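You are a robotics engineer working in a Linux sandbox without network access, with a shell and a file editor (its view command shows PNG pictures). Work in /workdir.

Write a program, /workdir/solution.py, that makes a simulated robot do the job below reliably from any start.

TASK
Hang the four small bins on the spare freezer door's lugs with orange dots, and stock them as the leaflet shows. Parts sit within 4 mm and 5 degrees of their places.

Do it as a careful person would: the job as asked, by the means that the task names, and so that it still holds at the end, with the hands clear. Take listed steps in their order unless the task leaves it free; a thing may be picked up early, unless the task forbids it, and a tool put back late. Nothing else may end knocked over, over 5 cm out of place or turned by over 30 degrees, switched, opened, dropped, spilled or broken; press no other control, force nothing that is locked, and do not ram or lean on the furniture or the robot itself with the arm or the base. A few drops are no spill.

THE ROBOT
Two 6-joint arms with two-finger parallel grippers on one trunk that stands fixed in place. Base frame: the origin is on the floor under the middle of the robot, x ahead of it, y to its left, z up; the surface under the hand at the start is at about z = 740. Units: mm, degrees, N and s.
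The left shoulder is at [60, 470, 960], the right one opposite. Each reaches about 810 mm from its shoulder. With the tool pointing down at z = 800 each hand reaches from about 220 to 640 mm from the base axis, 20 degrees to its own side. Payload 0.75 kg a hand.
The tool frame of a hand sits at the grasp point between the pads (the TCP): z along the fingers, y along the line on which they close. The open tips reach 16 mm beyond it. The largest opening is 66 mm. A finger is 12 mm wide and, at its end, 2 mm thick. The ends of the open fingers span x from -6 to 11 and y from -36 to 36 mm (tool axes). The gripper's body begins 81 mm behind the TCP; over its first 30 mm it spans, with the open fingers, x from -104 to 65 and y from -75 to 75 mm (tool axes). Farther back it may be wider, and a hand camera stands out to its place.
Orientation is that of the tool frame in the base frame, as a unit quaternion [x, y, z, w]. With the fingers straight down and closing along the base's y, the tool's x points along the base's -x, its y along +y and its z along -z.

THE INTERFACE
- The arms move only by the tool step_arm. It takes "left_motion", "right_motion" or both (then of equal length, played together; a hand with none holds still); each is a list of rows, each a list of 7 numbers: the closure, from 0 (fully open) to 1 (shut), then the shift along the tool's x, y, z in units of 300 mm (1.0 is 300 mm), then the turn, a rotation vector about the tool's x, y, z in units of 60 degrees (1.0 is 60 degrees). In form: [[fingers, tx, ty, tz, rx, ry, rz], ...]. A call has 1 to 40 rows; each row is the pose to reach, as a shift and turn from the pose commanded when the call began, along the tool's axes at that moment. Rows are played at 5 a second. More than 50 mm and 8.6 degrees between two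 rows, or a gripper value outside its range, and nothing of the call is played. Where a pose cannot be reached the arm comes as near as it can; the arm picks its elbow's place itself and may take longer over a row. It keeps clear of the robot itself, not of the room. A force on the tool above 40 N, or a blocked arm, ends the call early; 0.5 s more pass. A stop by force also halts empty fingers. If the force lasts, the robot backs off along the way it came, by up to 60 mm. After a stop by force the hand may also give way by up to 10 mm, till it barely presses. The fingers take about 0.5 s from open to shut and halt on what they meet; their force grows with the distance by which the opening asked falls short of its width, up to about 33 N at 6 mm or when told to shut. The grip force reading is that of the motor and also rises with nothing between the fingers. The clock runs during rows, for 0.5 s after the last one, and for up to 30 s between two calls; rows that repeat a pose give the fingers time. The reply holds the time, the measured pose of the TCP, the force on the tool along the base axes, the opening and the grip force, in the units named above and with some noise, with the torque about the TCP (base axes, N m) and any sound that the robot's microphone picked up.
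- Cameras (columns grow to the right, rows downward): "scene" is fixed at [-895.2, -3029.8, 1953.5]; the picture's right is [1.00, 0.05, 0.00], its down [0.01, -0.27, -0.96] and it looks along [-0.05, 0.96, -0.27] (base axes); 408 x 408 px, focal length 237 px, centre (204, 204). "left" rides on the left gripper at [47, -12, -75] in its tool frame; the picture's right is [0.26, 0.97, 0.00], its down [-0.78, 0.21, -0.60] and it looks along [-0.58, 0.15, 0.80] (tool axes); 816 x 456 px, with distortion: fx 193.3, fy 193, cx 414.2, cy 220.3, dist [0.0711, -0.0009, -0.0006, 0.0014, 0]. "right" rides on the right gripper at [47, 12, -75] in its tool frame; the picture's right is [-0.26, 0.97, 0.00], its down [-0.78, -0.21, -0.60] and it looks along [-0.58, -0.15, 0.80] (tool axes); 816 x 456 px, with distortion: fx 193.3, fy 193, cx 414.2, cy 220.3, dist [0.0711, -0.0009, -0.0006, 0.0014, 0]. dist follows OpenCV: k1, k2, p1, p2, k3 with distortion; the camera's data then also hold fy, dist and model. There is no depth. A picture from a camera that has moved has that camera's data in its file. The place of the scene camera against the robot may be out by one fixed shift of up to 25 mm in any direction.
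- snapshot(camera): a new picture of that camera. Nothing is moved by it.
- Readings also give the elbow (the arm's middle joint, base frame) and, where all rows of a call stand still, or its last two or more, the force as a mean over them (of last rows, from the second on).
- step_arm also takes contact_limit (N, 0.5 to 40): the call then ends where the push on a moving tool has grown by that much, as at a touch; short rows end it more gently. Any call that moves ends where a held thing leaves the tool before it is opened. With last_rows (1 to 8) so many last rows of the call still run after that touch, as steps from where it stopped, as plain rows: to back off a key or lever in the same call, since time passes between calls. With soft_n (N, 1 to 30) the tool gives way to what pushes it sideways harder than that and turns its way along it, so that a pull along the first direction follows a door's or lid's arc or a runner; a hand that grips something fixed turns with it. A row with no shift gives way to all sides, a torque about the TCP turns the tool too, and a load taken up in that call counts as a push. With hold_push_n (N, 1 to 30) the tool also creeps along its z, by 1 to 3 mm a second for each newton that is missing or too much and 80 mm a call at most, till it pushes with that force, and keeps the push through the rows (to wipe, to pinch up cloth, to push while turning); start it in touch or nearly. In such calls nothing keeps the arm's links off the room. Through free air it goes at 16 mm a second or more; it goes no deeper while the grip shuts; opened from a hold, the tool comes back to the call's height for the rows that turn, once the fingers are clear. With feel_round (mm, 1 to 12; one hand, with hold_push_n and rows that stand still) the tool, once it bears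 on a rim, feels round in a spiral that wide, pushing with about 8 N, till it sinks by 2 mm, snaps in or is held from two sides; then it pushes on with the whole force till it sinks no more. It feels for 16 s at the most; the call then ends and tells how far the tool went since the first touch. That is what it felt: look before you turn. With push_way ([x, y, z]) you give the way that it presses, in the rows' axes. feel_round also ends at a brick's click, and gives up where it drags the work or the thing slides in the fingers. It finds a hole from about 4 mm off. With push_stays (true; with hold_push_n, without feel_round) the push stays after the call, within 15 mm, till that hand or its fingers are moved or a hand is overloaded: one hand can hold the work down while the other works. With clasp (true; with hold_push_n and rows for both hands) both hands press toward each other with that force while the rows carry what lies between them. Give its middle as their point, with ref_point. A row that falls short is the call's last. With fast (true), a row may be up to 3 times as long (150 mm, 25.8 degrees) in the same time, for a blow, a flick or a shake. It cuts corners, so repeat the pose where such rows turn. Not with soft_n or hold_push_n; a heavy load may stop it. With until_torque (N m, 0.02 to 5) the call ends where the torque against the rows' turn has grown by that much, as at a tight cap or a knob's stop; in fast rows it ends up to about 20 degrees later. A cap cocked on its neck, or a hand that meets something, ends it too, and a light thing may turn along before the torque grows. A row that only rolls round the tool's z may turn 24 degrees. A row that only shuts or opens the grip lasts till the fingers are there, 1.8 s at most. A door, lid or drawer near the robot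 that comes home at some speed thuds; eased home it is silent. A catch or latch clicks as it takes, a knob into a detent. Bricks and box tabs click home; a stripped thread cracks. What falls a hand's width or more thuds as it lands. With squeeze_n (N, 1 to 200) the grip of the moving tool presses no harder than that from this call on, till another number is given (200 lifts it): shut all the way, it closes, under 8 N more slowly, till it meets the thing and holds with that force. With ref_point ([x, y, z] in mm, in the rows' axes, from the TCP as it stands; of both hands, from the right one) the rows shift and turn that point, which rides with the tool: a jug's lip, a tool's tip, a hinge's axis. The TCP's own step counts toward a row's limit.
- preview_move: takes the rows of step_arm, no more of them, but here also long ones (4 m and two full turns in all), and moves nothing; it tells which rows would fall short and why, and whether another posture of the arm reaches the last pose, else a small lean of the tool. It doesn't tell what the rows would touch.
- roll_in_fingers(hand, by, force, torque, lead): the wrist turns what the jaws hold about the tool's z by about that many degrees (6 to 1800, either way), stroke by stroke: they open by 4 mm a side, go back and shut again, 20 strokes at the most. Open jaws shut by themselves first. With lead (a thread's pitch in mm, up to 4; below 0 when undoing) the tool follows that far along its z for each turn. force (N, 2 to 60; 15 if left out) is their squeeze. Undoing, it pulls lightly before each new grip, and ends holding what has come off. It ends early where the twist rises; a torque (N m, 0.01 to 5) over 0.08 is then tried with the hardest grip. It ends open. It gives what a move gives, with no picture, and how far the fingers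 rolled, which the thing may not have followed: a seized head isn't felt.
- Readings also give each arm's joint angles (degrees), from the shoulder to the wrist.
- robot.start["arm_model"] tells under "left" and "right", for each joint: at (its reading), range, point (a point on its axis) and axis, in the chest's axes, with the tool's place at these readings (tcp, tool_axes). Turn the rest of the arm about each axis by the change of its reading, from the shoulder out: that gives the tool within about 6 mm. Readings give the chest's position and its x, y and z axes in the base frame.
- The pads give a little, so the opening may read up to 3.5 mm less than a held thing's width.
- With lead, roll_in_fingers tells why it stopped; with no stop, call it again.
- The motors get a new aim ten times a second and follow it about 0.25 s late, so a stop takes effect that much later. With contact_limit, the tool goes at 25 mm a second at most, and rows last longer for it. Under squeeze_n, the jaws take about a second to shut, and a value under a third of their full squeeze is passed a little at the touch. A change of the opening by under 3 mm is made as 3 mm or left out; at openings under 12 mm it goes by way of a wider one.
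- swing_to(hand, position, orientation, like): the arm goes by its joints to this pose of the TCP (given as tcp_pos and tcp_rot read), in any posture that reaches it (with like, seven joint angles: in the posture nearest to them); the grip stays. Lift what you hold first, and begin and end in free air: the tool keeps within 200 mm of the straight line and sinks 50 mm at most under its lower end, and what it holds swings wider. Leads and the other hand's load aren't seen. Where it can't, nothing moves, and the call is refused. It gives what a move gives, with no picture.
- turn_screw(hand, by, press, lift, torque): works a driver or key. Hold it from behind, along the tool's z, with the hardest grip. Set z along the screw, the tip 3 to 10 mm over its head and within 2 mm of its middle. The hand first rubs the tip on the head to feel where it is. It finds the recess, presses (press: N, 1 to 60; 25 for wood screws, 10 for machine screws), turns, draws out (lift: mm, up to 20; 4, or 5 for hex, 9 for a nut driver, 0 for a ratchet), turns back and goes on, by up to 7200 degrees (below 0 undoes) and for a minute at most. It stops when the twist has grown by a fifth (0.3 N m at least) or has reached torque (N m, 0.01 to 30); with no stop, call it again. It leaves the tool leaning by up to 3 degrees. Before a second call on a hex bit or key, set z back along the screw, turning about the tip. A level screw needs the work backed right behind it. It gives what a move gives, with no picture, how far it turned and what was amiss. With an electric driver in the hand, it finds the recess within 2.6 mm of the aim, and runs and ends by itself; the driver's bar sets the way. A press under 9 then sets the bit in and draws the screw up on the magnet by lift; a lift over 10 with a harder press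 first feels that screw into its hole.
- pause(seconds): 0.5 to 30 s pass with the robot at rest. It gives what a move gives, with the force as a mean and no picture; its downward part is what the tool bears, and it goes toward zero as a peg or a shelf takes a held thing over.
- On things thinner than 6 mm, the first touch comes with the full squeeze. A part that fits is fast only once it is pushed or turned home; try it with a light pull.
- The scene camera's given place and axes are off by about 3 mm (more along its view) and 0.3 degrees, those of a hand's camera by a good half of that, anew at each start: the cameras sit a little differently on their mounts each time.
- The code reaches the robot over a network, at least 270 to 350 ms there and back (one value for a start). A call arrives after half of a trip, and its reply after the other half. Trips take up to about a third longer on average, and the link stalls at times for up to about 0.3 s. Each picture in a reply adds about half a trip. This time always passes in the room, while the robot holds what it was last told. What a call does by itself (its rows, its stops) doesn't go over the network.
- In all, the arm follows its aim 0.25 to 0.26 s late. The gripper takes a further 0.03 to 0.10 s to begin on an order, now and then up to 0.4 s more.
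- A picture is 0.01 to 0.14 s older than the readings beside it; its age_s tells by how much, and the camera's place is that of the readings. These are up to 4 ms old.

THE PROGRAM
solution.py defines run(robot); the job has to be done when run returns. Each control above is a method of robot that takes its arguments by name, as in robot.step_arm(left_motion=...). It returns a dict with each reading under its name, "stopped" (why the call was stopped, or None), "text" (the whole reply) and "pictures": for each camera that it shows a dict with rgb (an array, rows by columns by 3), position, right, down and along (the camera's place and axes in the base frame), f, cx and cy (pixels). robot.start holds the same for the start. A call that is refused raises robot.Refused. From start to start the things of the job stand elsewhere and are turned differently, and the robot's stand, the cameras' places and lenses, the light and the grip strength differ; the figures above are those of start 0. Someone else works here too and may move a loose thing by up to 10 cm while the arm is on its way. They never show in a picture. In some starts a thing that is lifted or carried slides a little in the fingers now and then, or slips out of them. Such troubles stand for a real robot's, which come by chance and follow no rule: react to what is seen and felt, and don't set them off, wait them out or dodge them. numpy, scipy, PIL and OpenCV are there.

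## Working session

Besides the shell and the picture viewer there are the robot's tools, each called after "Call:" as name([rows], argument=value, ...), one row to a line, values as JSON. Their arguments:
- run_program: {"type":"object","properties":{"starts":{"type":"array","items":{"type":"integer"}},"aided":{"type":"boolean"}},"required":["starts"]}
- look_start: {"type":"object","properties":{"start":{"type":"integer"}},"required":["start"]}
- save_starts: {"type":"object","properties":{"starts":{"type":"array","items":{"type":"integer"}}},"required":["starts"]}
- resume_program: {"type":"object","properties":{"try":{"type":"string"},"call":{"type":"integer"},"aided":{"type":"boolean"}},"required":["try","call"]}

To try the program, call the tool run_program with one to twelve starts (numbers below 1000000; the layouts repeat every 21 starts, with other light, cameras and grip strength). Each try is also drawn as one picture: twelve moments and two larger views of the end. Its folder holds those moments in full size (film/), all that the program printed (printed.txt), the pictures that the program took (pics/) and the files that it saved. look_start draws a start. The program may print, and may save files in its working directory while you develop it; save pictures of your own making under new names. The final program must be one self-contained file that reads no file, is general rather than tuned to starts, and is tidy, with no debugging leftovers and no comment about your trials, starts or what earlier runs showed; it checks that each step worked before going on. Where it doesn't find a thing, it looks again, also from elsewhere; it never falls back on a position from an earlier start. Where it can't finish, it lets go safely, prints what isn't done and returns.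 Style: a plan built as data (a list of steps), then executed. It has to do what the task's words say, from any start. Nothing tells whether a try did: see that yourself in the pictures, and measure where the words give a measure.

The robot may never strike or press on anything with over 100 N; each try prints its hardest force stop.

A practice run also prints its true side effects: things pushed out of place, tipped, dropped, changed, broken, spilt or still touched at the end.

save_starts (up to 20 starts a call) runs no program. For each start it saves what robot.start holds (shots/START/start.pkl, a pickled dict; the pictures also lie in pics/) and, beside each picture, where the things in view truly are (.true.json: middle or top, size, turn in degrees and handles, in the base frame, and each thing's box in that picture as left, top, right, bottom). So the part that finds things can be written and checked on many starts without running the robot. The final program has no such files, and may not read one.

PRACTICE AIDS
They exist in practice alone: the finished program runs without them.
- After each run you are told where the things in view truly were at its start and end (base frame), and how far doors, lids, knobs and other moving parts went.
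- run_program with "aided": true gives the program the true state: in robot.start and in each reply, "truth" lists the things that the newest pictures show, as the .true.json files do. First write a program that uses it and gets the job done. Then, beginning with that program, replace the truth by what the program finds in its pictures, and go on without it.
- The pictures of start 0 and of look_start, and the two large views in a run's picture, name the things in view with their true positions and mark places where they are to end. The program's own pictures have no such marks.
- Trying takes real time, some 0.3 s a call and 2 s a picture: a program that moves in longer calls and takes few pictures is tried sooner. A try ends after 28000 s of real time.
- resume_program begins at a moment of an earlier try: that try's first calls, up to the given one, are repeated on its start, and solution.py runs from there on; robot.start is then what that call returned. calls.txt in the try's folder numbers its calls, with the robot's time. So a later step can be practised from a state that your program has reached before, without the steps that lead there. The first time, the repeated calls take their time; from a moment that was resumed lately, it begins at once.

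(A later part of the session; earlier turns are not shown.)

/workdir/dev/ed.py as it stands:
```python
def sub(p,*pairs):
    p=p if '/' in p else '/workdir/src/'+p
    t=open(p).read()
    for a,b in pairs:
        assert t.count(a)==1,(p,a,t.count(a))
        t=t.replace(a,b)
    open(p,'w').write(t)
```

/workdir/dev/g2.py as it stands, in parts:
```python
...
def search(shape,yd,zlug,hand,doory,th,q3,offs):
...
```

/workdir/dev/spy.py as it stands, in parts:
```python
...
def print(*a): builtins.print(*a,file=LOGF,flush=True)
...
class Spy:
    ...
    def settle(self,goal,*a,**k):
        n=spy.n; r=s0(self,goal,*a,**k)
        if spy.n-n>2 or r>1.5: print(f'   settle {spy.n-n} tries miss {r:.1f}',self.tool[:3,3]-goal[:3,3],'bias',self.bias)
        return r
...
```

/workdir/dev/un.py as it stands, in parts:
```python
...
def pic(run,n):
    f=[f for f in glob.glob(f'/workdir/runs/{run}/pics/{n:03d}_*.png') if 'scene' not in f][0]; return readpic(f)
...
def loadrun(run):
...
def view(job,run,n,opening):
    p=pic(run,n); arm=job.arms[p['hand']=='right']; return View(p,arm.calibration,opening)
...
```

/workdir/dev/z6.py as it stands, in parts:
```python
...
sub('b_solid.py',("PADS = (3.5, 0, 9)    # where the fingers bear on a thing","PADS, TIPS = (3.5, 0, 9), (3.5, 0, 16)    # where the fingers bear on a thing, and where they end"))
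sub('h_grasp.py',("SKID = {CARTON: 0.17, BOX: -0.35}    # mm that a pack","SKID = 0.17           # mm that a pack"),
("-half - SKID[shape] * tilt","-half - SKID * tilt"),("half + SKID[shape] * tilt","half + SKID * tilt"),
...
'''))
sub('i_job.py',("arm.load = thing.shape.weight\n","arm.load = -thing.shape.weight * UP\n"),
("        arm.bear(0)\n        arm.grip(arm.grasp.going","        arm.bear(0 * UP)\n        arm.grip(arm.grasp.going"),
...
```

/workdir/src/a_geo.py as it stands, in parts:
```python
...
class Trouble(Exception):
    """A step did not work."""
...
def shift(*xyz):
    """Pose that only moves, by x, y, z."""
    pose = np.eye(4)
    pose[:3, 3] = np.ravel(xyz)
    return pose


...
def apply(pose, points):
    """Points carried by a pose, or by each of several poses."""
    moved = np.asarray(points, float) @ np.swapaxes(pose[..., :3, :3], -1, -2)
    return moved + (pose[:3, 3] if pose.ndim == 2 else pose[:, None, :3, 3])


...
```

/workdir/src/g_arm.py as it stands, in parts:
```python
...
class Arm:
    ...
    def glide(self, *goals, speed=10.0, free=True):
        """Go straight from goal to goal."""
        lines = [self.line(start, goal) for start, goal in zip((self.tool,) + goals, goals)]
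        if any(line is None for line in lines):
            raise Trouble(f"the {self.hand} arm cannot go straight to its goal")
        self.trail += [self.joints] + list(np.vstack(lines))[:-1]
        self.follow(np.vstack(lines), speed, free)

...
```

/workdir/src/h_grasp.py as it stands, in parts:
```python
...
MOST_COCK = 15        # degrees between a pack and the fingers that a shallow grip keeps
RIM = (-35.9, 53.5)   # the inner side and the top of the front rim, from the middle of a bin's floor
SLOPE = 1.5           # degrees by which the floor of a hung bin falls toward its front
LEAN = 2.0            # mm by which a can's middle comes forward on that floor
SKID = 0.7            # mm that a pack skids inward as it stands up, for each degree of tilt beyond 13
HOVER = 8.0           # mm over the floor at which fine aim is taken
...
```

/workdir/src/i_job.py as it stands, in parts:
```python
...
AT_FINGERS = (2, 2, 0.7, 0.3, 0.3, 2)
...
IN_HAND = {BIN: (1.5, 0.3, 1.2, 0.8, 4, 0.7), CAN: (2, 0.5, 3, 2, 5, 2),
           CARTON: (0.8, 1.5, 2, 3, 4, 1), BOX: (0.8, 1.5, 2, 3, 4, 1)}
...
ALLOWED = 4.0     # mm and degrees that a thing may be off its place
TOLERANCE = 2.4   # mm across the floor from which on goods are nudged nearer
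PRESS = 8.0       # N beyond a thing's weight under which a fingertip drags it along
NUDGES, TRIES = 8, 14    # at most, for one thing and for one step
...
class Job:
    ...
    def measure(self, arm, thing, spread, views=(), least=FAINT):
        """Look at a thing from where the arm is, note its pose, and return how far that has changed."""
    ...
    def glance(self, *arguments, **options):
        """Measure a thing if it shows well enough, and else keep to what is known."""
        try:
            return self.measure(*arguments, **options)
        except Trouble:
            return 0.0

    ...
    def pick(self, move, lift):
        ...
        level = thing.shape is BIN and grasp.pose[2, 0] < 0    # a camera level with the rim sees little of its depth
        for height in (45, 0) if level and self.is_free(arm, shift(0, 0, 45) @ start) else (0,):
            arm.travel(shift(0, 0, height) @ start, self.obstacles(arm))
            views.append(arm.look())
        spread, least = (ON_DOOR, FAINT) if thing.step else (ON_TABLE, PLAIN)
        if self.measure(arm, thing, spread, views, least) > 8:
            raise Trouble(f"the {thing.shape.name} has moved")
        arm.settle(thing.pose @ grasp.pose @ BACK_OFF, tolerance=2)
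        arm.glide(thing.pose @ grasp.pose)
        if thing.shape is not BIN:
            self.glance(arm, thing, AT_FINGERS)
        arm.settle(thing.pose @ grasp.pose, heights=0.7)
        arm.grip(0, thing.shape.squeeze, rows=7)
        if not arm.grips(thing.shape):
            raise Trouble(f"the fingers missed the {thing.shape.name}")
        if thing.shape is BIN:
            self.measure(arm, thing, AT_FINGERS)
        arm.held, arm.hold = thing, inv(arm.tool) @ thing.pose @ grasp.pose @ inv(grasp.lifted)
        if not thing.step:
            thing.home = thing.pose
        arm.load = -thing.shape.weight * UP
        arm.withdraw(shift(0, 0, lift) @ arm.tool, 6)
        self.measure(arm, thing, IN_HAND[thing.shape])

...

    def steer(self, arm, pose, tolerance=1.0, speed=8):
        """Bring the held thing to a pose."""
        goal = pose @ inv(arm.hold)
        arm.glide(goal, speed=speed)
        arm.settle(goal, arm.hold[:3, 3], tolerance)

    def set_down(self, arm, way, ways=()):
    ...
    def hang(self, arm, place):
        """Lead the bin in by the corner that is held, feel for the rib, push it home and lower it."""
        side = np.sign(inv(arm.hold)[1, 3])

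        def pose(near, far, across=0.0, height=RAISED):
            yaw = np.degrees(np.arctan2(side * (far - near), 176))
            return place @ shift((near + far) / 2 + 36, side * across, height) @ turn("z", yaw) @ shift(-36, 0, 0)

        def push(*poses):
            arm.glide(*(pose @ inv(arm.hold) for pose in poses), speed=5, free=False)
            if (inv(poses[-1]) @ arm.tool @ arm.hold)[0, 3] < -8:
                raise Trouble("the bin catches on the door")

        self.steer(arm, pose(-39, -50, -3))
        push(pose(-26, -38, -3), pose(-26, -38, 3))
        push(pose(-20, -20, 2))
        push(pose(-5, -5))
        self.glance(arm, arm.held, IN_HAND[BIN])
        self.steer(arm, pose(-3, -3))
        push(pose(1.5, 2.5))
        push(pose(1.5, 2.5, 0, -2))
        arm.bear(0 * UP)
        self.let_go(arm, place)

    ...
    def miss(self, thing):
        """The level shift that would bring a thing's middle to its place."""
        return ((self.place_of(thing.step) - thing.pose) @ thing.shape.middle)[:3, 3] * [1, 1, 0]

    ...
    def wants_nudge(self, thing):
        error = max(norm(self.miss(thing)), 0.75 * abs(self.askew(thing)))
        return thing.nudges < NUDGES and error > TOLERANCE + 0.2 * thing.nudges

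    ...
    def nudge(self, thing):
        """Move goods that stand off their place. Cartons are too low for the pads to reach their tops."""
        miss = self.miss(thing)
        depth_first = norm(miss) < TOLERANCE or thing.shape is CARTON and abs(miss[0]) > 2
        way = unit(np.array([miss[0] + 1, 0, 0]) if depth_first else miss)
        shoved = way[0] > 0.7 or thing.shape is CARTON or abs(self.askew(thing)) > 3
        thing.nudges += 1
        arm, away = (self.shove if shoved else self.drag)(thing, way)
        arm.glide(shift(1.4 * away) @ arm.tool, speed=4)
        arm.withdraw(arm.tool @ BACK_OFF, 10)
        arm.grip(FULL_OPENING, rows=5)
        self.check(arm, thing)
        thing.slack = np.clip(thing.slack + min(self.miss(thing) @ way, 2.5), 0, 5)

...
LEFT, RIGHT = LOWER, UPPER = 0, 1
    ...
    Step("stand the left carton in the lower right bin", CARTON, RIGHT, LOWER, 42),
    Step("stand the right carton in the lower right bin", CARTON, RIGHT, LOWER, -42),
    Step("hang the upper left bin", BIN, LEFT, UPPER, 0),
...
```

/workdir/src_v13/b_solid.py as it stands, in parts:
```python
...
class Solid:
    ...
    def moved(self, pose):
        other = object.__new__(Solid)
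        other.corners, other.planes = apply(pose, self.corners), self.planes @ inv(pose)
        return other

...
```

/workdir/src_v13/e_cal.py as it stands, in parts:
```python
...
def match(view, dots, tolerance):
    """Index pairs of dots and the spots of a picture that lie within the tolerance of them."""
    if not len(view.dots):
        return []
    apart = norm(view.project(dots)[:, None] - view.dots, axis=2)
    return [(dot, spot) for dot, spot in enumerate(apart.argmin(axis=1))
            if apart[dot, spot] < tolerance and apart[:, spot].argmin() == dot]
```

```bash
cd /workdir/dev; python3 fin.py 049 047 046; grep -n "hang\|pick" ../runs/049_start32/log.txt | head -40
```

```text
 10 [-0 -0.5] [-0 -0.5] (-0.4 -0.5 a0.6 r1.4) (-1.4 -0.5 a1.5 r0.4) (+0.6 -0.5 a0.8 r2.4) (-1.4 +1.5 a2.1 r2.0) (-0.4 +1.5 a1.6 r2.4) [-0 -1.5]   --     --  
 13 [+2 -1.5] [+0 -0.5] (+0.6 -1.5 a1.6 r2.4) (-0.4 +0.5 a0.6 r2.4) (+2.6 -1.5 a3.0 r4.4) (-0.4 +0.5 a0.6 r1.7) (+0.6 +1.5 a1.6 r3.1) [+2 -0.5] [+0 -0.5] (-1.4 +0.5 a1.5 r1.1)
 18 [-0 -1.5] [+0 -1.5] (+0.6 -1.5 a1.6 r2.4) (-0.4 -2.5 a2.5 r1.7) (-0.4 -0.5 a0.6 r1.7) (-0.4 +0.5 a0.6 r2.4) (-1.4 +2.5 a2.9 r4.0) [-0 -1.5] [+0 -0.5] (-0.4 -1.5 a1.6 r1.4)
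 19 [-0 -1.5] [-0 -1.5] (-1.4 -0.5 a1.5 r1.1) (-0.4 -0.5 a0.6 r1.7) (-1.4 -0.5 a1.5 r1.1) (+0.6 +0.5 a0.8 r3.1) (+1.6 -0.5 a1.7 r3.5) [-0 -2.5] [+0 -0.5] (-1.4 -1.5 a2.1 r1.1)
  2 [-0 -0.5] [-0 -1.5] (-1.4 +0.5 a1.5 r1.1) (+0.6 -0.5 a0.8 r2.4) (-0.4 -1.5 a1.6 r1.7) (-1.4 +0.5 a1.5 r2.0) (-0.4 -3.5 a3.5 r2.4) [-0 -0.5] [+0 -0.5] (+13.6 -1.5 a13.7 r15.4)
  6 [-0 -0.5] [-0 -1.5] (+0.6 -1.5 a1.6 r2.6) (-0.4 -0.5 a0.6 r1.4) (-0.4 -0.5 a0.6 r1.4) (+1.6 +0.5 a1.7 r3.9) (-0.4 +2.5 a2.5 r4.2) [-0 -2.5] [-0 -0.5] (+1.6 -2.5 a3.0 r3.4)
 21 [+0 -1.5] [+0 -0.5] (-0.4 -1.5 a1.6 r1.4) (+1.6 -2.5 a3.0 r3.5) (-0.4 -2.5 a2.5 r1.7) (-1.4 +0.5 a1.5 r1.1) (+0.6 -1.5 a1.6 r2.6) [+2 -1.5] [+0 -0.5] (+1.6 -2.5 a3.0 r3.5)
 22 [-0 -1.5] [-0 -1.5] (-1.4 -2.5 a2.9 r1.1) (-1.4 -0.5 a1.5 r1.1) (-0.4 -1.5 a1.6 r1.4) (-1.4 +1.5 a2.1 r3.0) (+7.6 +2.5 a8.0 r10.2) [-0 -2.5] [+0 +0.5] (-2.4 -2.5 a3.5 r0.6)
 23 [+2 +0.5] [+0 -0.5] (-0.4 -0.5 a0.6 r1.7) (+1.6 +0.5 a1.7 r3.4) (-0.4 +0.5 a0.6 r1.4) (-1.4 +1.5 a2.1 r2.0) (-0.4 +0.5 a0.6 r1.7) [+2 -0.5] [+0 -0.5] (+0.6 -1.5 a1.6 r2.6)
 24 [-0 -0.5] [-0 -0.5] (-0.4 +0.5 a0.6 r1.7) (-0.4 +1.5 a1.6 r2.4) (-0.4 -1.5 a1.6 r1.7) (-2.4 +1.5 a2.8 r2.1) (-4.4 +1.5 a4.6 r3.3) [+0 -2.5]   --     --  
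 25 [+2 -1.5] [+0 -0.5] (+0.6 -1.5 a1.6 r2.4) (+1.6 -1.5 a2.2 r3.4) (+0.6 -0.5 a0.8 r2.6) (-2.4 +0.5 a2.5 r1.2) (+0.6 +3.5 a3.6 r4.7) [+2 +0.5] [+0 +1.5] (-1.4 -0.5 a1.5 r1.1)
 26 [-0 -1.5] [-0 -1.5] (-1.4 -0.5 a1.5 r1.1) (-2.4 +0.5 a2.5 r2.1) (-1.4 -1.5 a2.1 r0.4) (-0.4 -0.5 a0.6 r1.7) (-1.4 -2.5 a2.9 r1.1) [-0 -2.5] [+0 +0.5] (+0.6 -2.5 a2.6 r2.4)
 27 [-0 -1.5] [-0 -1.5] (+0.6 -2.5 a2.6 r2.6) (+0.6 -0.5 a0.8 r2.6) (+0.6 -1.5 a1.6 r2.4) (-2.4 +0.5 a2.5 r2.1) (-1.4 -1.5 a2.1 r0.4) [-0 -2.5] [-0 -1.5] (-1.4 -1.5 a2.1 r1.1)
 28 [-0 -2.5] [-0 -0.5] (-1.4 -3.5 a3.8 r1.1) (+0.6 -1.5 a1.6 r2.6) (-1.4 -1.5 a2.1 r1.1) (-0.4 -0.5 a0.6 r1.4) (-0.4 +1.5 a1.6 r2.4) [-0 -2.5] [-0 +0.5] (-2.4 -0.5 a2.5 r2.1)
 29 [-0 -2.5] [-0 -1.5] (-2.4 -2.5 a3.5 r0.6) (-1.4 -1.5 a2.1 r1.1) (-2.4 -0.5 a2.5 r2.1) (-1.4 +1.5 a2.1 r3.0) (-0.4 +1.5 a1.6 r3.3) [-0 -0.5] [-0 -0.5] (+0.6 -0.5 a0.8 r2.4)
 30 [+0 +0.5] [+0 -0.5] (-1.4 -0.5 a1.5 r1.1) (-0.4 +0.5 a0.6 r1.4) (-3.4 +0.5 a3.4 r1.6) (-1.4 +1.5 a2.1 r2.0) (+0.6 +0.5 a0.8 r2.6) [+0 -1.5] [+0 -0.5] (-1.4 -0.5 a1.5 r1.1)
 31 [-0 -1.5] [-0 -1.5] (-2.4 -0.5 a2.5 r1.2) (-0.4 -1.5 a1.6 r1.4) (-0.4 -1.5 a1.6 r1.4) (-1.4 -1.5 a2.1 r0.4) (-1.4 +0.5 a1.5 r2.0) [-0 -1.5] [+0 -1.5] (+0.6 -2.5 a2.6 r2.6)
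 38 [-0 -2.5] [-0 -1.5] (-2.4 -3.5 a4.2 r1.2) (-1.4 -2.5 a2.9 r0.4) (-0.4 -0.5 a0.6 r2.4) (-1.4 +0.5 a1.5 r2.0) (-2.4 +1.5 a2.8 r3.1) [-0 -2.5] [-0 -0.5] (-2.4 -0.5 a2.5 r2.1)
 32 [+2 -0.5] [+0 -0.5] (+1.6 -0.5 a1.7 r3.4) (+1.6 -0.5 a1.7 r3.4) (+2.6 +0.5 a2.6 r4.5) (+0.6 +0.5 a0.8 r2.6) (-0.4 -1.5 a1.6 r1.7) [+2 +0.5] [+0 +0.5] (+0.6 -2.5 a2.6 r3.8)
 33 [-0 +0.5] [-0 -1.5] (-1.4 +0.5 a1.5 r0.4) (-0.4 -0.5 a0.6 r1.7) (-3.4 +0.5 a3.4 r1.6) (+0.6 +0.5 a0.8 r3.1) (-1.4 +2.5 a2.9 r4.0) [-0 -2.5] [-0 +0.5] (-0.4 -2.5 a2.5 r1.4)
 34 [-0 -0.5] [-0 -1.5] (-1.4 -1.5 a2.1 r1.1) (+0.6 -1.5 a1.6 r2.6) (-2.4 -0.5 a2.5 r0.6) (-1.4 +1.5 a2.1 r3.0) (+1.6 -0.5 a1.7 r3.5) [-0 -1.5] [+0 -1.5] (-0.4 -1.5 a1.6 r1.4)
 35 [-0 -2.5] [-0 -1.5] (-1.4 -2.5 a2.9 r0.4) (-0.4 -2.5 a2.5 r1.4) (-2.4 +0.5 a2.5 r3.1) (-0.4 +0.5 a0.6 r2.4) (+1.6 +0.5 a1.7 r3.9) [-0 -0.5] [-0 -0.5] (-1.4 -0.5 a1.5 r0.4)
 36 [-0 +0.5] [-0 -0.5] (+0.6 -0.5 a0.8 r2.6) (-3.4 +1.5 a3.7 r1.9) (-2.4 -0.5 a2.5 r1.2) (-1.4 +0.5 a1.5 r1.1) (+0.6 +0.5 a0.8 r2.6) [-0 -1.5] [-0 -0.5] (-1.4 +0.5 a1.5 r2.0)
 37 [-0 +0.5] [-0 -1.5] (+0.6 +1.5 a1.6 r2.6) (-0.4 -0.5 a0.6 r1.7) (-2.4 +1.5 a2.8 r1.2) (-0.4 +0.5 a0.6 r2.4) (-1.4 -0.5 a1.5 r1.1) [-0 -1.5] [+0 -0.5] (-1.4 -1.5 a2.1 r0.4)
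 39 [-0 -1.5] [-0 -1.5] (-0.4 -0.5 a0.6 r1.7) (-1.4 -0.5 a1.5 r1.1) (-0.4 -0.5 a0.6 r1.7) (-0.4 -0.5 a0.6 r1.7) (+0.6 +0.5 a0.8 r3.1) [-0 -1.5] [+0 +0.5] (-1.4 -2.5 a2.9 r1.1)
 40 [-0 -1.5] [-0 -1.5] (-1.4 -0.5 a1.5 r1.1) (-0.4 -0.5 a0.6 r1.7) (+0.6 -2.5 a2.6 r2.6) (-0.4 -0.5 a0.6 r1.7) (-0.4 -0.5 a0.6 r1.7) [-0 -2.5] [-0 -0.5] (-0.4 -1.5 a1.6 r1.7)
 43 [+0 +0.5] [+0 -1.5] (+0.6 +0.5 a0.8 r2.4) (-0.4 -0.5 a0.6 r1.7) (-2.4 +1.5 a2.8 r1.2) (-1.4 +0.5 a1.5 r2.0) (-0.4 +1.5 a1.6 r3.3) [+0 -1.5] [+0 -0.5] (+0.6 -0.5 a0.8 r2.6)
 45 [-0 +0.5] [-0 -1.5] (-0.4 +0.5 a0.6 r1.4) (-0.4 -0.5 a0.6 r1.7) (-0.4 +1.5 a1.6 r1.7) (+0.6 -0.5 a0.8 r2.6) (+0.6 -0.5 a0.8 r2.6) [-0 -2.5] [+0 -0.5] (+2.6 -1.5 a3.0 r4.5)
 46 [+0 -1.5] [+0 -0.5] (-0.4 -2.5 a2.5 r1.7) (-0.4 -2.5 a2.5 r1.7) (+0.6 +0.5 a0.8 r3.1) (-1.4 -0.5 a1.5 r0.4) (-1.4 -2.5 a2.9 r2.0) [+0 -1.5] [+0 -0.5] (-0.4 +0.5 a0.6 r2.4)
 47 [-0 -1.5] [-0 -0.5] (-1.4 -1.5 a2.1 r0.4) (-1.4 -0.5 a1.5 r1.1) (-2.4 -0.5 a2.5 r1.2) (-0.4 +0.5 a0.6 r1.7) (-0.4 -1.5 a1.6 r1.7) [-0 -0.5] [-0 -0.5] (+0.6 +0.5 a0.8 r2.6)
3:# hang the lower left bin t122 call55
5: 59 pick true[503. 239. 774.] yaw0 tilt0/0 err[ 0.2 -0.3 -0.5] dyaw0.1 tilt0.0 e0.84 c0.81 n130 op23.9 d1.4
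7: 67 pick true[503. 239. 774.] yaw0 tilt0/0 err[-0.1 -0.  -0.1] dyaw0.1 tilt0.1 e0.73 c0.79 n60 op2.3 d0.5
8: 69 pick true[503. 238. 797.] yaw0 tilt1/4 err[-0.8 -0.5  0. ] dyaw0.2 tilt2.0 e0.85 c0.82 n60 op2.3 d1.5
11: 80 hang true[624. 222. 844.] yaw0 tilt1/3 err[0.1 0.2 0.5] dyaw-0.5 tilt1.9 e0.77 c0.66 n56 op2.3 d1.5
13:# hang the lower right bin t220 call88
15: 91 pick true[397. 239. 774.] yaw0 tilt0/0 err[ 0.3 -0.2 -0.8] dyaw-0.1 tilt0.0 e0.87 c0.86 n136 op24.4 d1.2
16: 95 pick true[398. 240. 774.] yaw0 tilt0/0 err[-0.2 -0.4 -0.7] dyaw0.2 tilt0.2 e0.78 c0.82 n93 op2.3 d1.0
17: 97 pick true[399. 240. 797.] yaw1 tilt1/4 err[ 0.1 -0.4 -0.6] dyaw-0.4 tilt1.5 e0.82 c0.85 n92 op2.3 d1.2
20: 108 hang true[623.   9. 888.] yaw0 tilt1/2 err[-0.1 -0.1  0.6] dyaw0.2 tilt0.3 e0.74 c0.77 n85 op2.3 d0.5
24: 119 pick true[399.  35. 793.] yaw-20 tilt0/0 err[-1.1 -0.3  0.8] dyaw0.0 tilt0.0 e0.94 c0.86 n54 op65.8 d1.5
25: 121 pick true[399.  35. 793.] yaw-20 tilt0/0 err[-0.9 -0.4  1. ] dyaw0.0 tilt0.1 e0.84 c0.85 n50 op65.8 d0.3
26: 124 pick true[399.  35. 818.] yaw-20 tilt0/0 err[-0.8 -0.4  0.6] dyaw0.0 tilt0.3 e0.88 c0.81 n40 op49.2 d0.5
36: 148 pick true[399. -49. 793.] yaw5 tilt0/0 err[-1.5 -0.3  1.1] dyaw0.0 tilt0.0 e0.92 c0.86 n56 op66.0 d2.1
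37: 151 pick true[399. -49. 793.] yaw5 tilt0/0 err[-1.  -0.3  0.8] dyaw0.0 tilt0.0 e0.85 c0.84 n51 op66.0 d0.6
39: 157 pick true[399. -48. 815.] yaw5 tilt0/1 err[-1.6 -0.2  1.5] dyaw0.0 tilt0.1 e0.79 c0.81 n42 op49.0 d0.3
49: 178 pick true[ 382. -139.  793.] yaw-47 tilt0/0 err[-0.6 -0.5  0.5] dyaw0.0 tilt0.0 e0.83 c0.83 n92 op66.0 d1.2
51: 180 pick true[ 382. -139.  793.] yaw-47 tilt0/0 err[-0.3 -0.1  0.2] dyaw0.0 tilt0.4 e0.80 c0.83 n88 op66.0 d0.6
52: 184 pick true[ 381. -138.  815.] yaw-47 tilt0/0 err[-0.3  0.   0.5] dyaw0.0 tilt0.7 e0.83 c0.83 n74 op48.3 d0.5
63: 205 pick true[ 496. -239.  790.] yaw-36 tilt0/0 err[0.1 0.6 0.2] dyaw0.5 tilt0.0 e0.82 c0.90 n58 op62.1 d0.8
64: 207 pick true[ 496. -239.  790.] yaw-36 tilt0/0 err[0.1 0.7 0.2] dyaw0.2 tilt0.0 e0.62 c0.90 n55 op62.1 d0.2
65: 211 pick true[ 496. -240.  815.] yaw-36 tilt0/0 err[0.3 0.3 0.2] dyaw0.4 tilt0.7 e0.65 c0.88 n46 op39.8 d0.6
69: 225 pick true[398. -66. 790.] yaw0 tilt0/0 err[-0.4 -0.3  0.4] dyaw0.6 tilt0.0 e0.87 c0.92 n82 op65.3 d0.8
70: 227 pick true[398. -66. 790.] yaw0 tilt0/0 err[-0.3 -0.7  0.4] dyaw0.7 tilt0.2 e0.90 c0.91 n67 op65.3 d0.4
71: 230 pick true[398. -67. 811.] yaw0 tilt2/2 err[-0.6 -0.1  0.7] dyaw0.6 tilt2.2 e0.89 c0.90 n57 op42.1 d2.5
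107: 328 pick true[ 606. -185.  786.] yaw-24 tilt0/0 err[-0.3 -0.2 -0.1] dyaw-0.1 tilt0.0 e0.94 c0.68 n58 op63.7 d0.9
108: 330 pick true[ 606. -185.  786.] yaw-24 tilt0/0 err[-0.4  0.1  0.1] dyaw-0.1 tilt0.0 e0.92 c0.73 n58 op63.7 d0.4
109: 333 pick true[ 606. -185.  807.] yaw-24 tilt0/0 err[-0.7 -0.3  0.1] dyaw-0.5 tilt0.6 e0.86 c0.73 n47 op39.6 d0.7
113: 345 pick true[ 428. -115.  790.] yaw0 tilt0/0 err[-0.2  0.9  0.7] dyaw-0.2 tilt0.0 e0.86 c0.89 n80 op63.7 d0.9
114: 347 pick true[ 428. -115.  790.] yaw0 tilt0/0 err[-0.2  1.   0.2] dyaw-0.2 tilt0.1 e0.86 c0.90 n63 op63.7 d0.5
115: 350 pick true[ 429. -116.  812.] yaw0 tilt1/1 err[-0.5  0.1  0.8] dyaw-0.4 tilt1.2 e0.83 c0.90 n55 op42.1 d2.1
136:# hang the upper left bin t952 call397
138: 401 pick true[503. 451. 774.] yaw0 tilt0/0 err[-0.3 -0.  -0.4] dyaw0.2 tilt0.0 e0.84 c0.89 n107 op24.2 d1.1
140: 405 pick true[503. 450. 774.] yaw0 tilt0/0 err[-0.4  0.6 -0.9] dyaw0.7 tilt0.1 e0.66 c0.71 n52 op2.3 d0.6
141: 407 pick true[504. 450. 798.] yaw-1 tilt0/2 err[-1.3 -0.3 -2.4] dyaw1.6 tilt1.2 e0.67 c0.73 n54 op2.3 d0.7
147: 424 pick true[470. 243. 774.] yaw19 tilt0/0 err[ 0.8 -0.5 -1.1] dyaw0.1 tilt0.0 e0.85 c0.86 n134 op24.2 d0.7
148: 427 pick true[471. 243. 774.] yaw19 tilt0/0 err[-0.2 -0.3 -0.9] dyaw-0.0 tilt0.1 e0.73 c0.84 n90 op2.3 d0.3
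149: 429 pick true[472. 244. 799.] yaw20 tilt1/4 err[ 0.3 -0.5 -0.4] dyaw-0.6 tilt1.1 e0.74 c0.81 n90 op2.3 d0.8
152: 443 hang true[ 620.  224. 1024.] yaw0 tilt1/1 err[-0.1  0.4 -1.4] dyaw-0.3 tilt0.8 e0.71 c0.80 n82 op2.3 d0.4
154:# hang the upper right bin t1080 call450
```

```bash
cd /workdir/dev; cat st1.py st2.py; sed -n 1,12p ../runs/049_start32/log.txt
```

```text
import glob,re,numpy as np,collections
np.set_printoptions(suppress=True,precision=1,linewidth=200)
pat=re.compile(r'^ (\d+) (\S+) true\[([^\]]*)\] yaw(\S+) tilt(\S+) err\[([^\]]*)\] dyaw(\S+) tilt(\S+) (?:e(\S+) c(\S+) n(\d+)|FAILED) op(\S+)(?: d(\S+))?')
R=[]
for f in sorted(glob.glob('../runs/04[679]_start*/log.txt')):
    s=int(f.split('start')[1].split('/')[0]); dy=50 if s%21==10 else 0; step=move=None
    for l in open(f):
        if l.startswith('# '): step=l[2:].split(' t')[0] if 0 else re.sub(r' t\d+ call\d+','',l[2:].strip())
        if l.startswith('  move'): move=l.split()
        m=pat.match(l)
        if m: R.append(dict(run=f[8:19].strip('/'),step=step,hand=move[1],n=int(m[1]),tag=m[2],true=np.fromstring(m[3],sep=' ')-[0,dy,0],yaw=float(m[4]),err=np.fromstring(m[6],sep=' '),e=float(m[9] or 0),op=float(m[12]),d=float(m[13] or 99),side=np.sign(float(re.search(r'tcp\[\s*\S+\s+(\S+)',' '.join(move))[1]))))
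if __name__=='__main__':
    d=np.array([r['d'] for r in R if r['tag']=='hang']); print('hang d',np.sort(d)[-14:])
    for r in R:
        if r['tag']=='hang' and r['d']>2.2: print(r)
    g=[r for r in R if r['tag']=='pick' and r['op']<8]; d=[]
    for a,b in zip(R,R[1:]):
        if b['tag']=='pick' and b['op']<8 and a['op']>8: d.append((b['d'],b['run'],b['n'],b['true']-a['true']))
    print(len(d)); [print(x) for x in sorted(d,key=lambda x:x[0])[-10:]]
    for tag in 'hang','check':
        G=collections.defaultdict(list)
        for r in R:
            if r['tag']==tag and r['step'].startswith('hang') and r['true'][0]>610 and r['true'][2]>810 and r['op']<20: G[r['step'],r['hand'],r['side']].append(np.r_[r['true'][1],r['err']])
        for k,v in sorted(G.items()): print(tag,k,len(v),np.mean(v,0),np.std(v,0))
from un import *
def cal(m):
    c=object.__new__(Calibration); c.__dict__.update(m['cal']); c.adopt(c.values); return c
if __name__=='__main__':
  for run in sorted(glob.glob('../runs/04[679]_start*')):
    M=pickle.load(open(run+'/meas.pkl','rb'))
    for a,m in zip(M,M[1:]):
        if m['tag']=='hang' and m['guess'][2,3]>1015:
            out=[]
            for k in a,m:
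                c=cal(k); j=c.readings(k['pic']); g=inv(k['door'])@(k['pose'] if k is a else k['guess'])
                t=min((t for t in k['truth'] if t['name']=='small door bin'),key=lambda t:abs(t['centre'][2]-1066)+abs(t['centre'][1]-8))
                out.append(f"{g[:3,3]-[1.5,-107.5,297.5]} {untwist(g)[3:]} j3 {j[2]:.0f} true{t['centre'][2]:.0f} {np.array(t['foot_top_z'])-[1038.5,1098.5]} op{k['opening']}")
            print(run[8:],m['hand'][0],*out,'j',j.round())
gauge [ 0. -2.  0.] door [685.0, 116.0, 981.0] levels [[0, 4], [1, 5]]
 find 25 views 10 things 38s
# hang the lower left bin t122 call55
  move left v-5.6 from[503. 239.] hd0 tcp[-17. -87.  59.] z[ 0.6  0.  -0.8] x[0.8 0.  0.6]
 59 pick true[503. 239. 774.] yaw0 tilt0/0 err[ 0.2 -0.3 -0.5] dyaw0.1 tilt0.0 e0.84 c0.81 n130 op23.9 d1.4
   settle 4 tries miss 0.8 [0.1 0.3 1.1] bias [-0.   0.   0.1  0.1 -0.1 -0. ]
 67 pick true[503. 239. 774.] yaw0 tilt0/0 err[-0.1 -0.  -0.1] dyaw0.1 tilt0.1 e0.73 c0.79 n60 op2.3 d0.5
 69 pick true[503. 238. 797.] yaw0 tilt1/4 err[-0.8 -0.5  0. ] dyaw0.2 tilt2.0 e0.85 c0.82 n60 op2.3 d1.5
 72 carry true[579. 225. 843.] yaw0 tilt1/2 err[-1.1  0.1 -0.4] dyaw0.2 tilt0.7 e0.76 c0.81 n61 op2.3 d0.8
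   settle 3 tries miss 0.4 [-1.  -0.1 -0.4] bias [ 0.1  0.  -0.  -0.1  0.  -0.2]
 80 hang true[624. 222. 844.] yaw0 tilt1/3 err[0.1 0.2 0.5] dyaw-0.5 tilt1.9 e0.77 c0.66 n56 op2.3 d1.5
 88 check true[628. 222. 822.] yaw0 tilt1/2 err[-0.5 -0.1 -0.3] dyaw0.0 tilt1.2 e0.83 c0.90 n128 op12.2 d1.7
```

```bash
cd /workdir/dev; python3 st1.py 2>&1 | tail -22 | cut -c1-200
```

```text
(1.5, '049_start32', 456, array([ 1., -2.,  0.]))
(1.5, '049_start33', 616, array([ 0., -2.,  0.]))
(1.5, '049_start35', 65, array([0., 0., 0.]))
(1.5, '049_start40', 451, array([-1.,  1.,  0.]))
(1.7, '046_start6', 460, array([0., 1., 0.]))
(1.7, '047_start38', 629, array([0., 0., 0.]))
(1.8, '047_start30', 91, array([ 1., -1.,  0.]))
(1.8, '049_start43', 84, array([ 0., -2.,  0.]))
(1.9, '049_start47', 569, array([-1.,  1.,  0.]))
(2.0, '046_start10', 559, array([-1., -1.,  0.]))
hang ('hang the lower left bin', 'left', np.float64(-1.0)) 30 [222.6  -0.    0.5  -0.1] [0.9 0.7 0.9 1.2]
hang ('hang the lower right bin', 'left', np.float64(1.0)) 30 [ 8.3 -0.3  0.7  0.3] [0.8 0.5 0.8 0.7]
hang ('hang the upper left bin', 'left', np.float64(-1.0)) 10 [222.1  -0.3   0.6   1.5] [1.  0.6 0.6 1.3]
hang ('hang the upper left bin', 'left', np.float64(1.0)) 20 [222.4  -0.    1.    0.4] [1.  0.5 0.7 0.5]
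hang ('hang the upper right bin', 'left', np.float64(1.0)) 29 [ 8.8  1.5  0.4 -0.1] [0.9 1.6 0.7 1.6]
hang ('hang the upper right bin', 'right', np.float64(-1.0)) 2 [10.   1.5 -0.4 -0.5] [0.  0.7 0.1 1.1]
check ('hang the lower left bin', 'left', np.float64(-1.0)) 30 [222.3  -0.2  -0.1  -0.4] [0.9 0.4 0.7 0.4]
check ('hang the lower right bin', 'left', np.float64(1.0)) 30 [ 7.2  0.4  0.5 -1.1] [0.4 0.4 0.7 0.6]
check ('hang the upper left bin', 'left', np.float64(-1.0)) 10 [222.    0.1  -0.4  -0.4] [0.4 0.3 0.4 0.6]
check ('hang the upper left bin', 'left', np.float64(1.0)) 20 [221.7   0.3   0.2  -1.4] [0.8 0.4 0.7 0.5]
check ('hang the upper right bin', 'left', np.float64(1.0)) 29 [ 8.3 -1.3  1.  -0.3] [1.3 2.1 0.9 0.4]
check ('hang the upper right bin', 'right', np.float64(-1.0)) 2 [ 8.5 -1.8 -0.2 -0.6] [0.5 2.5 0.  0.3]
```

```bash
cd /workdir/dev; cat > t50.py <<'E'
from un import *
run=sys.argv[1]; job=loadrun(run); print('door',job.door[:3,3],job.levels.tolist())
ns=sorted(int(os.path.basename(f)[:3]) for f in glob.glob(f'/workdir/runs/{run}/pics/*.png') if '/000_' not in f)
for n in ns[25:]:
    p=pic(run,n); v=view(job,run,n,66.)
    out=[]
    for k,y in enumerate((56.5,0,-56.5)):
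        pose=job.door@shift(BIN_DEPTH,107.5+y,95-44+FLOOR)
        top=apply(pose,[0,0,80])
        if norm(v.pose[:3,3]-top)>260: continue
        f=Fit(CAN,pose,[v],(4,4,1,0.5,0.7,0.01),[s.moved(job.door) for s in DOOR_BODY])
        if f.edges>0.55 and f.seen>12: out.append(f'{k}:{(f.pose@CAN.middle-pose@CAN.middle)[:3,3]} e{f.edges:.2f} n{f.seen:.0f}')
    if out: print(n,p['hand'][0],v.pose[:3,3].round(),*out)
E
python3 t50.py 050_start50 2>&1 | cut -c1-200; grep -c . ../runs/050_start50/calls.txt
```

```text
door [626. 126. 740.] [[0, 4], [1, 5]]
176 l [514. 206. 896.] 0:[-1.4 -2.3 -0.8] e0.63 n54
198 l [564. 161. 875.] 1:[ 2.7 -1.3  0.7] e0.63 n51
206 l [561. 160. 874.] 1:[ 0.3 -1.6  0.9] e0.57 n52
209 l [527. 129. 893.] 1:[-1.7 -1.3 -0.7] e0.66 n54
222 l [ 503.  241. 1028.] 0:[-3.  -2.5 -0.1] e0.75 n17 1:[-1.1 -1.2 -1.5] e0.82 n56
227 l [562. 239. 933.] 1:[-2.1 -1.7 -0.2] e0.65 n65
232 l [563. 238. 925.] 1:[-2.3 -1.4  0. ] e0.60 n63 2:[ 3.6 -1.7  1.1] e0.76 n91
238 l [561. 240. 932.] 1:[-2.2 -1.3 -0.4] e0.61 n65
243 l [562. 239. 924.] 1:[-2.5 -1.2 -0.2] e0.61 n64 2:[ 1.8 -1.1  0.2] e0.72 n91
246 l [543. 265. 963.] 0:[-3.6 -2.9  0.3] e0.86 n33 1:[-1.6 -1.7 -0.9] e0.81 n76 2:[ 0.7 -1.6 -0.6] e0.70 n91
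410 l [ 471.   64. 1004.] 2:[ 1.  -2.1 -0.9] e0.69 n82
427 r [569. -29. 999.] 2:[ 0.3 -2.8 -0.6] e0.68 n58
429 r [ 571.  -29. 1002.] 2:[-0.  -3.3 -0.6] e0.69 n58
431 r [ 575.  -30. 1001.] 2:[ 0.1 -3.  -0.6] e0.61 n57
434 r [ 578.  -36. 1003.] 2:[ 0.1 -2.8 -0.5] e0.61 n56
436 r [ 580.  -46. 1000.] 2:[ 0.  -3.3 -0.5] e0.59 n55
592
```

```bash
cd /workdir/dev; cat > st4.py <<'E'
import glob,re,numpy as np
out=[]
for f in sorted(glob.glob('../runs/04[679]_start*/log.txt')):
    L=open(f).read().split('\n')
    for a,b in zip(L,L[1:]):
        m=re.match(r'   settle (\d+) tries miss (\S+) (\[.*?\])',a)
        if m and ' pick ' in b: out.append((float(m[2]),m[1],m[3],f[8:19],b.split()[0],re.search(r'op\S+',b)[0]))
for x in sorted(out)[-15:]: print(x)
print(len(out))
E
python3 st4.py
```

```text
(1.9, '2', '[-1.7 -0.7  1.5]', '049_start39', '436', 'op65.6')
(2.0, '0', '[-0.5  1.9 -0.1]', '049_start35', '262', 'op61.8')
(2.0, '0', '[-0.5 -1.7 -2.7]', '049_start35', '339', 'op64.0')
(2.0, '0', '[-1.   1.6 -1.4]', '049_start47', '618', 'op2.2')
(2.0, '0', '[-2.   0.1  0. ]', '047_start26', '474', 'op2.4')
(2.0, '1', '[-0.8  1.8  0.5]', '046_start18', '64', 'op2.2')
(2.0, '1', '[1.4 1.4 0.5]', '047_start24', '182', 'op65.7')
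(2.0, '1', '[1.8 0.8 0.6]', '049_start39', '632', 'op2.4')
(2.0, '6', '[ 1.7 -0.3  1.5]', '046_start2/', '214', 'op49.0')
(2.0, '6', '[0.2 0.2 2.8]', '049_start36', '572', 'op45.2')
(2.1, '6', '[ 1.6 -1.1  0.7]', '047_start23', '803', 'op45.6')
(2.1, '6', '[1.8 0.1 1.3]', '046_start10', '559', 'op2.2')
(2.2, '6', '[-0.4 -0.6 -3. ]', '049_start46', '333', 'op39.7')
(3.0, '6', '[ 2.2 -1.8  1.3]', '046_start6/', '388', 'op2.3')
(4.8, '6', '[ 1.1 -1.5  6.3]', '049_start46', '204', 'op48.2')
240
```

```bash
cd /workdir/dev; cat > st5.py <<'E'
from st1 import *
T={'left can':280,'middle can':223.5,'right can':167,'left carton':50.5,'right carton':-33.5,'box':223.5}
B={'can':('lower left',223.5),'carton':('lower right',8.5),'box':('upper left',223.5)}
G=collections.defaultdict(list); binest={}; done=set()
for i,r in enumerate(R):
    if r['tag']=='check' and r['step'].startswith('hang') and r['true'][0]>615 and r['true'][2]>815: binest[r['run'],r['step'][9:-4]]=r['true'][1]+r['err'][1]
    if r['tag']=='check' and r['step'].startswith('stand') and r['true'][0]>610 and r['true'][2]>830 and (r['run'],r['step']) not in done and r['d']<90:
        k=re.match(r'stand the (.*?) in',r['step'])[1]
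        if abs(r['true'][1]-T[k])>12: continue
        done.add((r['run'],r['step'])); b,y=B[k.split()[-1]]
        aim=np.array([627.5,T[k]+np.clip(0.6*(binest.get((r['run'],b),y)-y),-1.5,1.5)])
        G[k,r['hand']].append(np.r_[r['true'][:2]-aim,r['err'][:2]])
for k,v in sorted(G.items()):
    v=np.array(v); print(k,len(v),'land med',np.median(v[:,:2],0),'mad',1.48*np.median(abs(v[:,:2]-np.median(v[:,:2],0)),0),'err',v[:,2:].mean(0),v[:,2:].std(0))
    print('    x',np.sort(v[:,0])); print('    y',np.sort(v[:,1]))
E
python3 st5.py; python3 st3.py | head -24; grep gauge ../runs/051_start50/log.txt
```

```text
('box', 'left') 28 land med [-0.5 -0.2] mad [5.2 1.2] err [-0.6  0.7] [0.5 0.7]
    x [-11.5  -9.5  -9.5  -8.5  -7.5  -7.5  -7.5  -5.5  -3.5  -2.5  -2.5  -1.5  -0.5  -0.5  -0.5  -0.5   0.5   0.5   1.5   1.5   1.5   2.5   3.5   4.5   7.5   7.5   8.5  14.5]
    y [-4.3 -2.8 -2.2 -1.8 -1.5 -1.5 -1.4 -1.3 -1.  -0.7 -0.6 -0.4 -0.3 -0.2 -0.2 -0.2 -0.1 -0.1  0.   0.   0.   0.4  0.7  0.7  0.7  1.9  1.9  2. ]
('left can', 'left') 30 land med [1.5 0.2] mad [1.5 1. ] err [-0.2 -0.1] [0.6 0.7]
    x [-0.5 -0.5 -0.5 -0.5  0.5  0.5  0.5  0.5  0.5  0.5  0.5  0.5  1.5  1.5  1.5  1.5  1.5  1.5  1.5  2.5  2.5  2.5  2.5  2.5  2.5  2.5  2.5  2.5  2.5  4.5]
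    y [-3.9 -1.8 -1.3 -1.2 -1.  -0.9 -0.8 -0.7 -0.3 -0.1 -0.  -0.   0.1  0.2  0.2  0.2  0.4  0.4  0.5  0.6  0.6  0.8  0.8  1.   1.   1.2  1.5  1.5  1.7  2.5]
('left carton', 'left') 30 land med [3.5 0.1] mad [3.  1.2] err [0.1 0. ] [0.5 0.6]
    x [-5.5 -5.5 -3.5 -2.5 -1.5  1.5  1.5  1.5  2.5  2.5  2.5  2.5  2.5  3.5  3.5  3.5  3.5  3.5  4.5  4.5  5.5  5.5  5.5  5.5  5.5  5.5  6.5  6.5  6.5  9.5]
    y [-1.5 -1.2 -1.  -0.9 -0.7 -0.7 -0.7 -0.5 -0.4 -0.3 -0.3 -0.2 -0.1  0.   0.1  0.1  0.1  0.2  0.2  0.6  0.7  1.1  1.3  1.3  1.5  1.6  1.9  2.   2.5  2.5]
('middle can', 'left') 30 land med [ 1.5 -0.5] mad [1.5 1. ] err [-0.9  0.2] [0.5 0.7]
    x [-0.5 -0.5  0.5  0.5  0.5  0.5  0.5  0.5  0.5  1.5  1.5  1.5  1.5  1.5  1.5  1.5  1.5  1.5  1.5  1.5  1.5  1.5  2.5  2.5  2.5  2.5  2.5  3.5  3.5  3.5]
    y [-2.3 -2.1 -1.7 -1.6 -1.5 -1.4 -1.4 -1.3 -1.3 -0.9 -0.9 -0.8 -0.7 -0.5 -0.5 -0.5 -0.5 -0.4 -0.3 -0.2 -0.  -0.   0.   0.2  0.2  0.3  0.7  0.7  0.9  2. ]
('right can', 'left') 30 land med [ 1.5 -0.8] mad [1.5 0.8] err [-0.3  0.2] [0.6 0.4]
    x [-0.5 -0.5 -0.5  0.5  0.5  0.5  0.5  0.5  0.5  0.5  0.5  0.5  1.5  1.5  1.5  1.5  1.5  1.5  1.5  2.5  2.5  2.5  2.5  2.5  2.5  2.5  2.5  3.5  3.5  3.5]
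    y [-2.8 -2.5 -2.2 -2.2 -1.5 -1.5 -1.4 -1.3 -1.3 -1.3 -1.  -1.  -0.9 -0.9 -0.8 -0.8 -0.8 -0.8 -0.7 -0.6 -0.6 -0.5 -0.1 -0.  -0.   0.   0.1  0.2  0.6  0.8]
('right carton', 'left') 23 land med [0.5 1.5] mad [3.  1.2] err [-0.5  0.5] [0.5 0.5]
    x [-5.5 -5.5 -3.5 -3.5 -2.5 -1.5 -1.5 -0.5 -0.5  0.5  0.5  0.5  1.5  1.5  2.5  2.5  2.5  2.5  2.5  3.5  5.5  7.5  8.5]
    y [-0.4  0.   0.2  0.3  0.3  0.7  0.9  1.   1.1  1.1  1.5  1.5  1.6  2.   2.1  2.1  2.3  2.5  2.7  2.7  2.8  3.3  4.1]
('right carton', 'right') 6 land med [ 3.5 -0.7] mad [1.5 0.6] err [-0.5  0.5] [1.  0.9]
    x [1.5 3.5 3.5 3.5 5.5 8.5]
    y [-2.2 -1.5 -0.8 -0.7 -0.4 -0.1]
('box', 'check') 56 [-0.3  0.6] [0.9 0.7] [2.8 2.2]
('box', 'reach_for') 28 [-0.1  0.5] [0.8 0.5] [2.1 1.8]
('left can', 'check') 38 [-0.3  0.1] [0.6 0.7] [1.2 2.2]
('left can', 'check-nb') 5 [-0.5  0.2] [0.4 0.7] [1.1 1.1]
('left can', 'reach_for') 8 [-0.3  0.8] [0.4 0.5] [1.  1.4]
('left carton', 'check') 69 [0.1 0.2] [0.5 0.6] [1.5 1.7]
('left carton', 'check-nb') 38 [-0.6 -0.3] [0.5 0.5] [1.5 1.4]
('left carton', 'reach_for') 39 [-0.   0.3] [0.4 0.5] [1.4 1.7]
('middle can', 'check') 44 [-0.7  0.1] [0.6 0.7] [1.8 1.4]
('middle can', 'check-nb') 36 [-0.2 -0.4] [0.7 0.8] [2.1 1.7]
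('middle can', 'reach_for') 14 [-0.  -0.2] [0.7 0.6] [1.3 1.3]
('right can', 'check') 40 [-0.3  0.1] [0.6 0.4] [2.1 1. ]
('right can', 'check-nb') 3 [ 0.1 -0.5] [0.9 0.6] [1.2 1.3]
('right can', 'reach_for') 10 [0.1 0.1] [0.5 0.5] [1.1 1.3]
('right carton', 'check') 54 [-0.5  0.3] [0.6 0.6] [1.7 2.2]
('right carton', 'check-nb') 2 [0.1 0.8] [0.1 0.4] [0.3 1.1]
('right carton', 'inspect') 3 [-2.4  0.7] [1.3 0.2] [3.5 0.9]
('right carton', 'reach_for') 28 [-1.   0.4] [1.6 0.6] [5.8 1.9]
middle can 14
   046_start10 drag  [ 1.5 -2.5] -> [-0.5 -0.5] 2.9->0.7 [ 0.1 -0.5] [-1.5 -0.6]
   046_start6 drag  [ 2.5 -0.5] -> [ 0.5 -0.5] 2.5->0.7 [-0.3  0.3] [-0.3  0.5]
   047_start26 drag  [ 0.5 -3.5] -> [-0.5  0.5] 3.5->0.7 [-0.4 -0.4] [-1.2 -1.1]
   047_start29 drag  [ 2.5 -1.5] -> [-1.5 -0.5] 2.9->1.6 [-0.5  0.3] [-0.9  0.5]
   047_start29 shove [-1.5 -0.5] -> [ 0.5 -1.5] 1.6->1.6 [-0.3  0.8] [0.1 0.7]
gauge [ 0. 10.  0.] door [685.0, 116.0, 981.0] levels [[0, 4], [1, 5]]
```

```bash
cd /workdir; grep -n "^LEAN\|^SKID\|^TOLER" src_v1[0-3]/*.py; grep -n "^LEAN" runs/04[679]_start{10,21,32}/solution.py 2>/dev/null; cp -r src src_v14; cd dev; python3 - <<'E'
from ed import sub
sub('h_grasp.py',
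("LEAN = 2.0            # mm by which a can's middle comes forward on that floor\n",
 "LEAN = 1.0            # mm by which a can's middle comes forward on that floor\n"),
("RIM = (-35.9","DRIFT = 1.2           # mm that a bin shifts to the right as it is lowered and let go\nRIM = (-35.9"))
sub('i_job.py',
("""        arm.glide(thing.pose @ grasp.pose)
        if thing.shape is not BIN:
            self.glance(arm, thing, AT_FINGERS)
        arm.settle(thing.pose @ grasp.pose, heights=0.7)
""","""        if thing.shape is BIN:    # from above, as the fingers pass close over the front rim
            arm.glide(shift(0, 0, 4) @ thing.pose @ grasp.pose, thing.pose @ grasp.pose)
        else:
            arm.glide(thing.pose @ grasp.pose)
            self.glance(arm, thing, AT_FINGERS)
        arm.settle(thing.pose @ grasp.pose, heights=0.7)
"""),
("""        if thing.shape is BIN:
            self.measure(arm, thing, AT_FINGERS)
        arm.held""","""        if thing.shape is BIN and self.measure(arm, thing, AT_FINGERS) > 3.5:
            raise Trouble("the fingers have pushed the bin aside")
        arm.held"""),
("""    def steer(self, arm, pose, tolerance=1.0, speed=8):
        \"\"\"Bring the held thing to a pose.\"\"\"
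        goal = pose @ inv(arm.hold)
        arm.glide(goal, speed=speed)
        arm.settle(goal, arm.hold[:3, 3], tolerance)
""","""    def steer(self, arm, pose, tolerance=1.0, heights=0.3):
        \"\"\"Bring the held thing to a pose.\"\"\"
        goal = pose @ inv(arm.hold)
        arm.glide(goal, speed=8)
        arm.settle(goal, arm.hold[:3, 3], tolerance, heights)
"""),
("""        side = np.sign(inv(arm.hold)[1, 3])
""","""        side, opening = np.sign(inv(arm.hold)[1, 3]), arm.opening
"""),
("""            if (inv(poses[-1]) @ arm.tool @ arm.hold)[0, 3] < -8:
""","""            if (inv(poses[-1]) @ arm.tool @ arm.hold)[0, 3] < -8 or arm.opening > opening + 0.25:
"""),
("""        push(pose(-20, -20, 2))
        push(pose(-5, -5))
        self.glance(arm, arm.held, IN_HAND[BIN])
        self.steer(arm, pose(-3, -3))
        push(pose(1.5, 2.5))
        push(pose(1.5, 2.5, 0, -2))
""","""        push(pose(-25, -25, 2))
        self.glance(arm, arm.held, IN_HAND[BIN])
        self.steer(arm, pose(-24, -24, 1), 1.5, heights=0.7)
        push(pose(-5, -5))
        self.glance(arm, arm.held, IN_HAND[BIN])
        self.steer(arm, pose(-3, -3, side * DRIFT))
        push(pose(1.5, 2.5, side * DRIFT))
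        push(pose(1.5, 2.5, side * DRIFT, -2))
"""),
("TOLERANCE = 2.4   # mm across the floor from which on goods are nudged nearer\n",
 "TOLERANCE = {CAN: 2.0, CARTON: 2.0, BOX: 2.4}    # mm across the floor from which on goods are nudged nearer\n"),
("error > TOLERANCE + 0.2","error > TOLERANCE[thing.shape] + 0.2"),
("norm(miss) < TOLERANCE or thing.shape is CARTON and abs(miss[0]) > 2","norm(miss) < TOLERANCE[thing.shape] or thing.shape is CARTON and abs(miss[0]) > 1.7"),
("CARTON, RIGHT, LOWER, -42)","CARTON, RIGHT, LOWER, -43)"))
E
grep -n "steer(" ../src/i_job.py
```

```text
src_v10/h_grasp.py:22:LEAN = 2.0            # mm by which a can's middle comes forward on a bin's sloping floor
src_v10/h_grasp.py:23:SKID = 0.17           # mm that a pack skids inward as it stands up, for each degree
src_v10/i_job.py:30:TOLERANCE = 2.4   # mm across the floor from which on goods are nudged nearer
src_v11/h_grasp.py:22:LEAN = 2.0            # mm by which a can's middle comes forward on a bin's sloping floor
src_v11/h_grasp.py:23:SKID = 0.7            # mm that a pack skids inward as it stands up, for each degree of tilt beyond 13
src_v11/i_job.py:30:TOLERANCE = 2.4   # mm across the floor from which on goods are nudged nearer
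src_v12/h_grasp.py:22:LEAN = 2.0            # mm by which a can's middle comes forward on a bin's sloping floor
src_v12/h_grasp.py:23:SKID = 0.7            # mm that a pack skids inward as it stands up, for each degree of tilt beyond 13
src_v12/i_job.py:30:TOLERANCE = 2.4   # mm across the floor from which on goods are nudged nearer
src_v13/h_grasp.py:23:LEAN = 2.0            # mm by which a can's middle comes forward on that floor
src_v13/h_grasp.py:24:SKID = 0.7            # mm that a pack skids inward as it stands up, for each degree of tilt beyond 13
src_v13/i_job.py:31:TOLERANCE = 2.4   # mm across the floor from which on goods are nudged nearer
runs/046_start10/solution.py:1090:LEAN = 2.0            # mm by which a can's middle comes forward on a bin's sloping floor
runs/047_start21/solution.py:1090:LEAN = 2.0            # mm by which a can's middle comes forward on a bin's sloping floor
runs/049_start32/solution.py:1093:LEAN = 2.0            # mm by which a can's middle comes forward on that floor
326:    def steer(self, arm, pose, tolerance=1.0, heights=0.3):
337:            self.steer(arm, pose, 1.8)
340:            self.steer(arm, way.poses[-2], 1.5)
344:                self.steer(arm, way.poses[-2], 0.9)
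370:        self.steer(arm, pose(-39, -50, -3))
374:        self.steer(arm, pose(-24, -24, 1), 1.5, heights=0.7)
377:        self.steer(arm, pose(-3, -3, side * DRIFT))
```

```bash
cd /workdir; sed -n 70,90p runs/049_start32/calls.txt | cut -c1-220; cat dev/lg.sh
```

```text
70 179.1 s step_arm
71 181.9 s step_arm
72 182.3 s snapshot
73 185.6 s step_arm
74 187.4 s step_arm
75 189.2 s step_arm
76 191.1 s step_arm
77 194.7 s step_arm
78 197.9 s step_arm
79 201.2 s step_arm
80 201.5 s snapshot
81 204.2 s step_arm
82 206.0 s step_arm
83 208.2 s step_arm
84 211.9 s step_arm
85 213.7 s step_arm
86 216.2 s step_arm
87 219.8 s step_arm
88 220.2 s snapshot
89 223.2 s step_arm
90 228.1 s step_arm
#!/bin/bash
# brief log: lg.sh run [from-pattern]
for d in /workdir/runs/$1*; do echo "== $(basename $d)"; awk -v p="${2:-.}" '$0~p{f=1} f' $d/log.txt | grep -v -E '^ [0-9]+ (pick|carry|hang|set_down) .* d[0-2]\.[0-9]$|settle|route|TEXT|-nb|^# hang the lower|open true' | sed 's/ c0\.[0-9]*//; s/ dyaw/ dy/; s/  */ /g' | cut -c1-${W:-150} | awk '!(s[$0]++)' | head -${N:-45}; done
```

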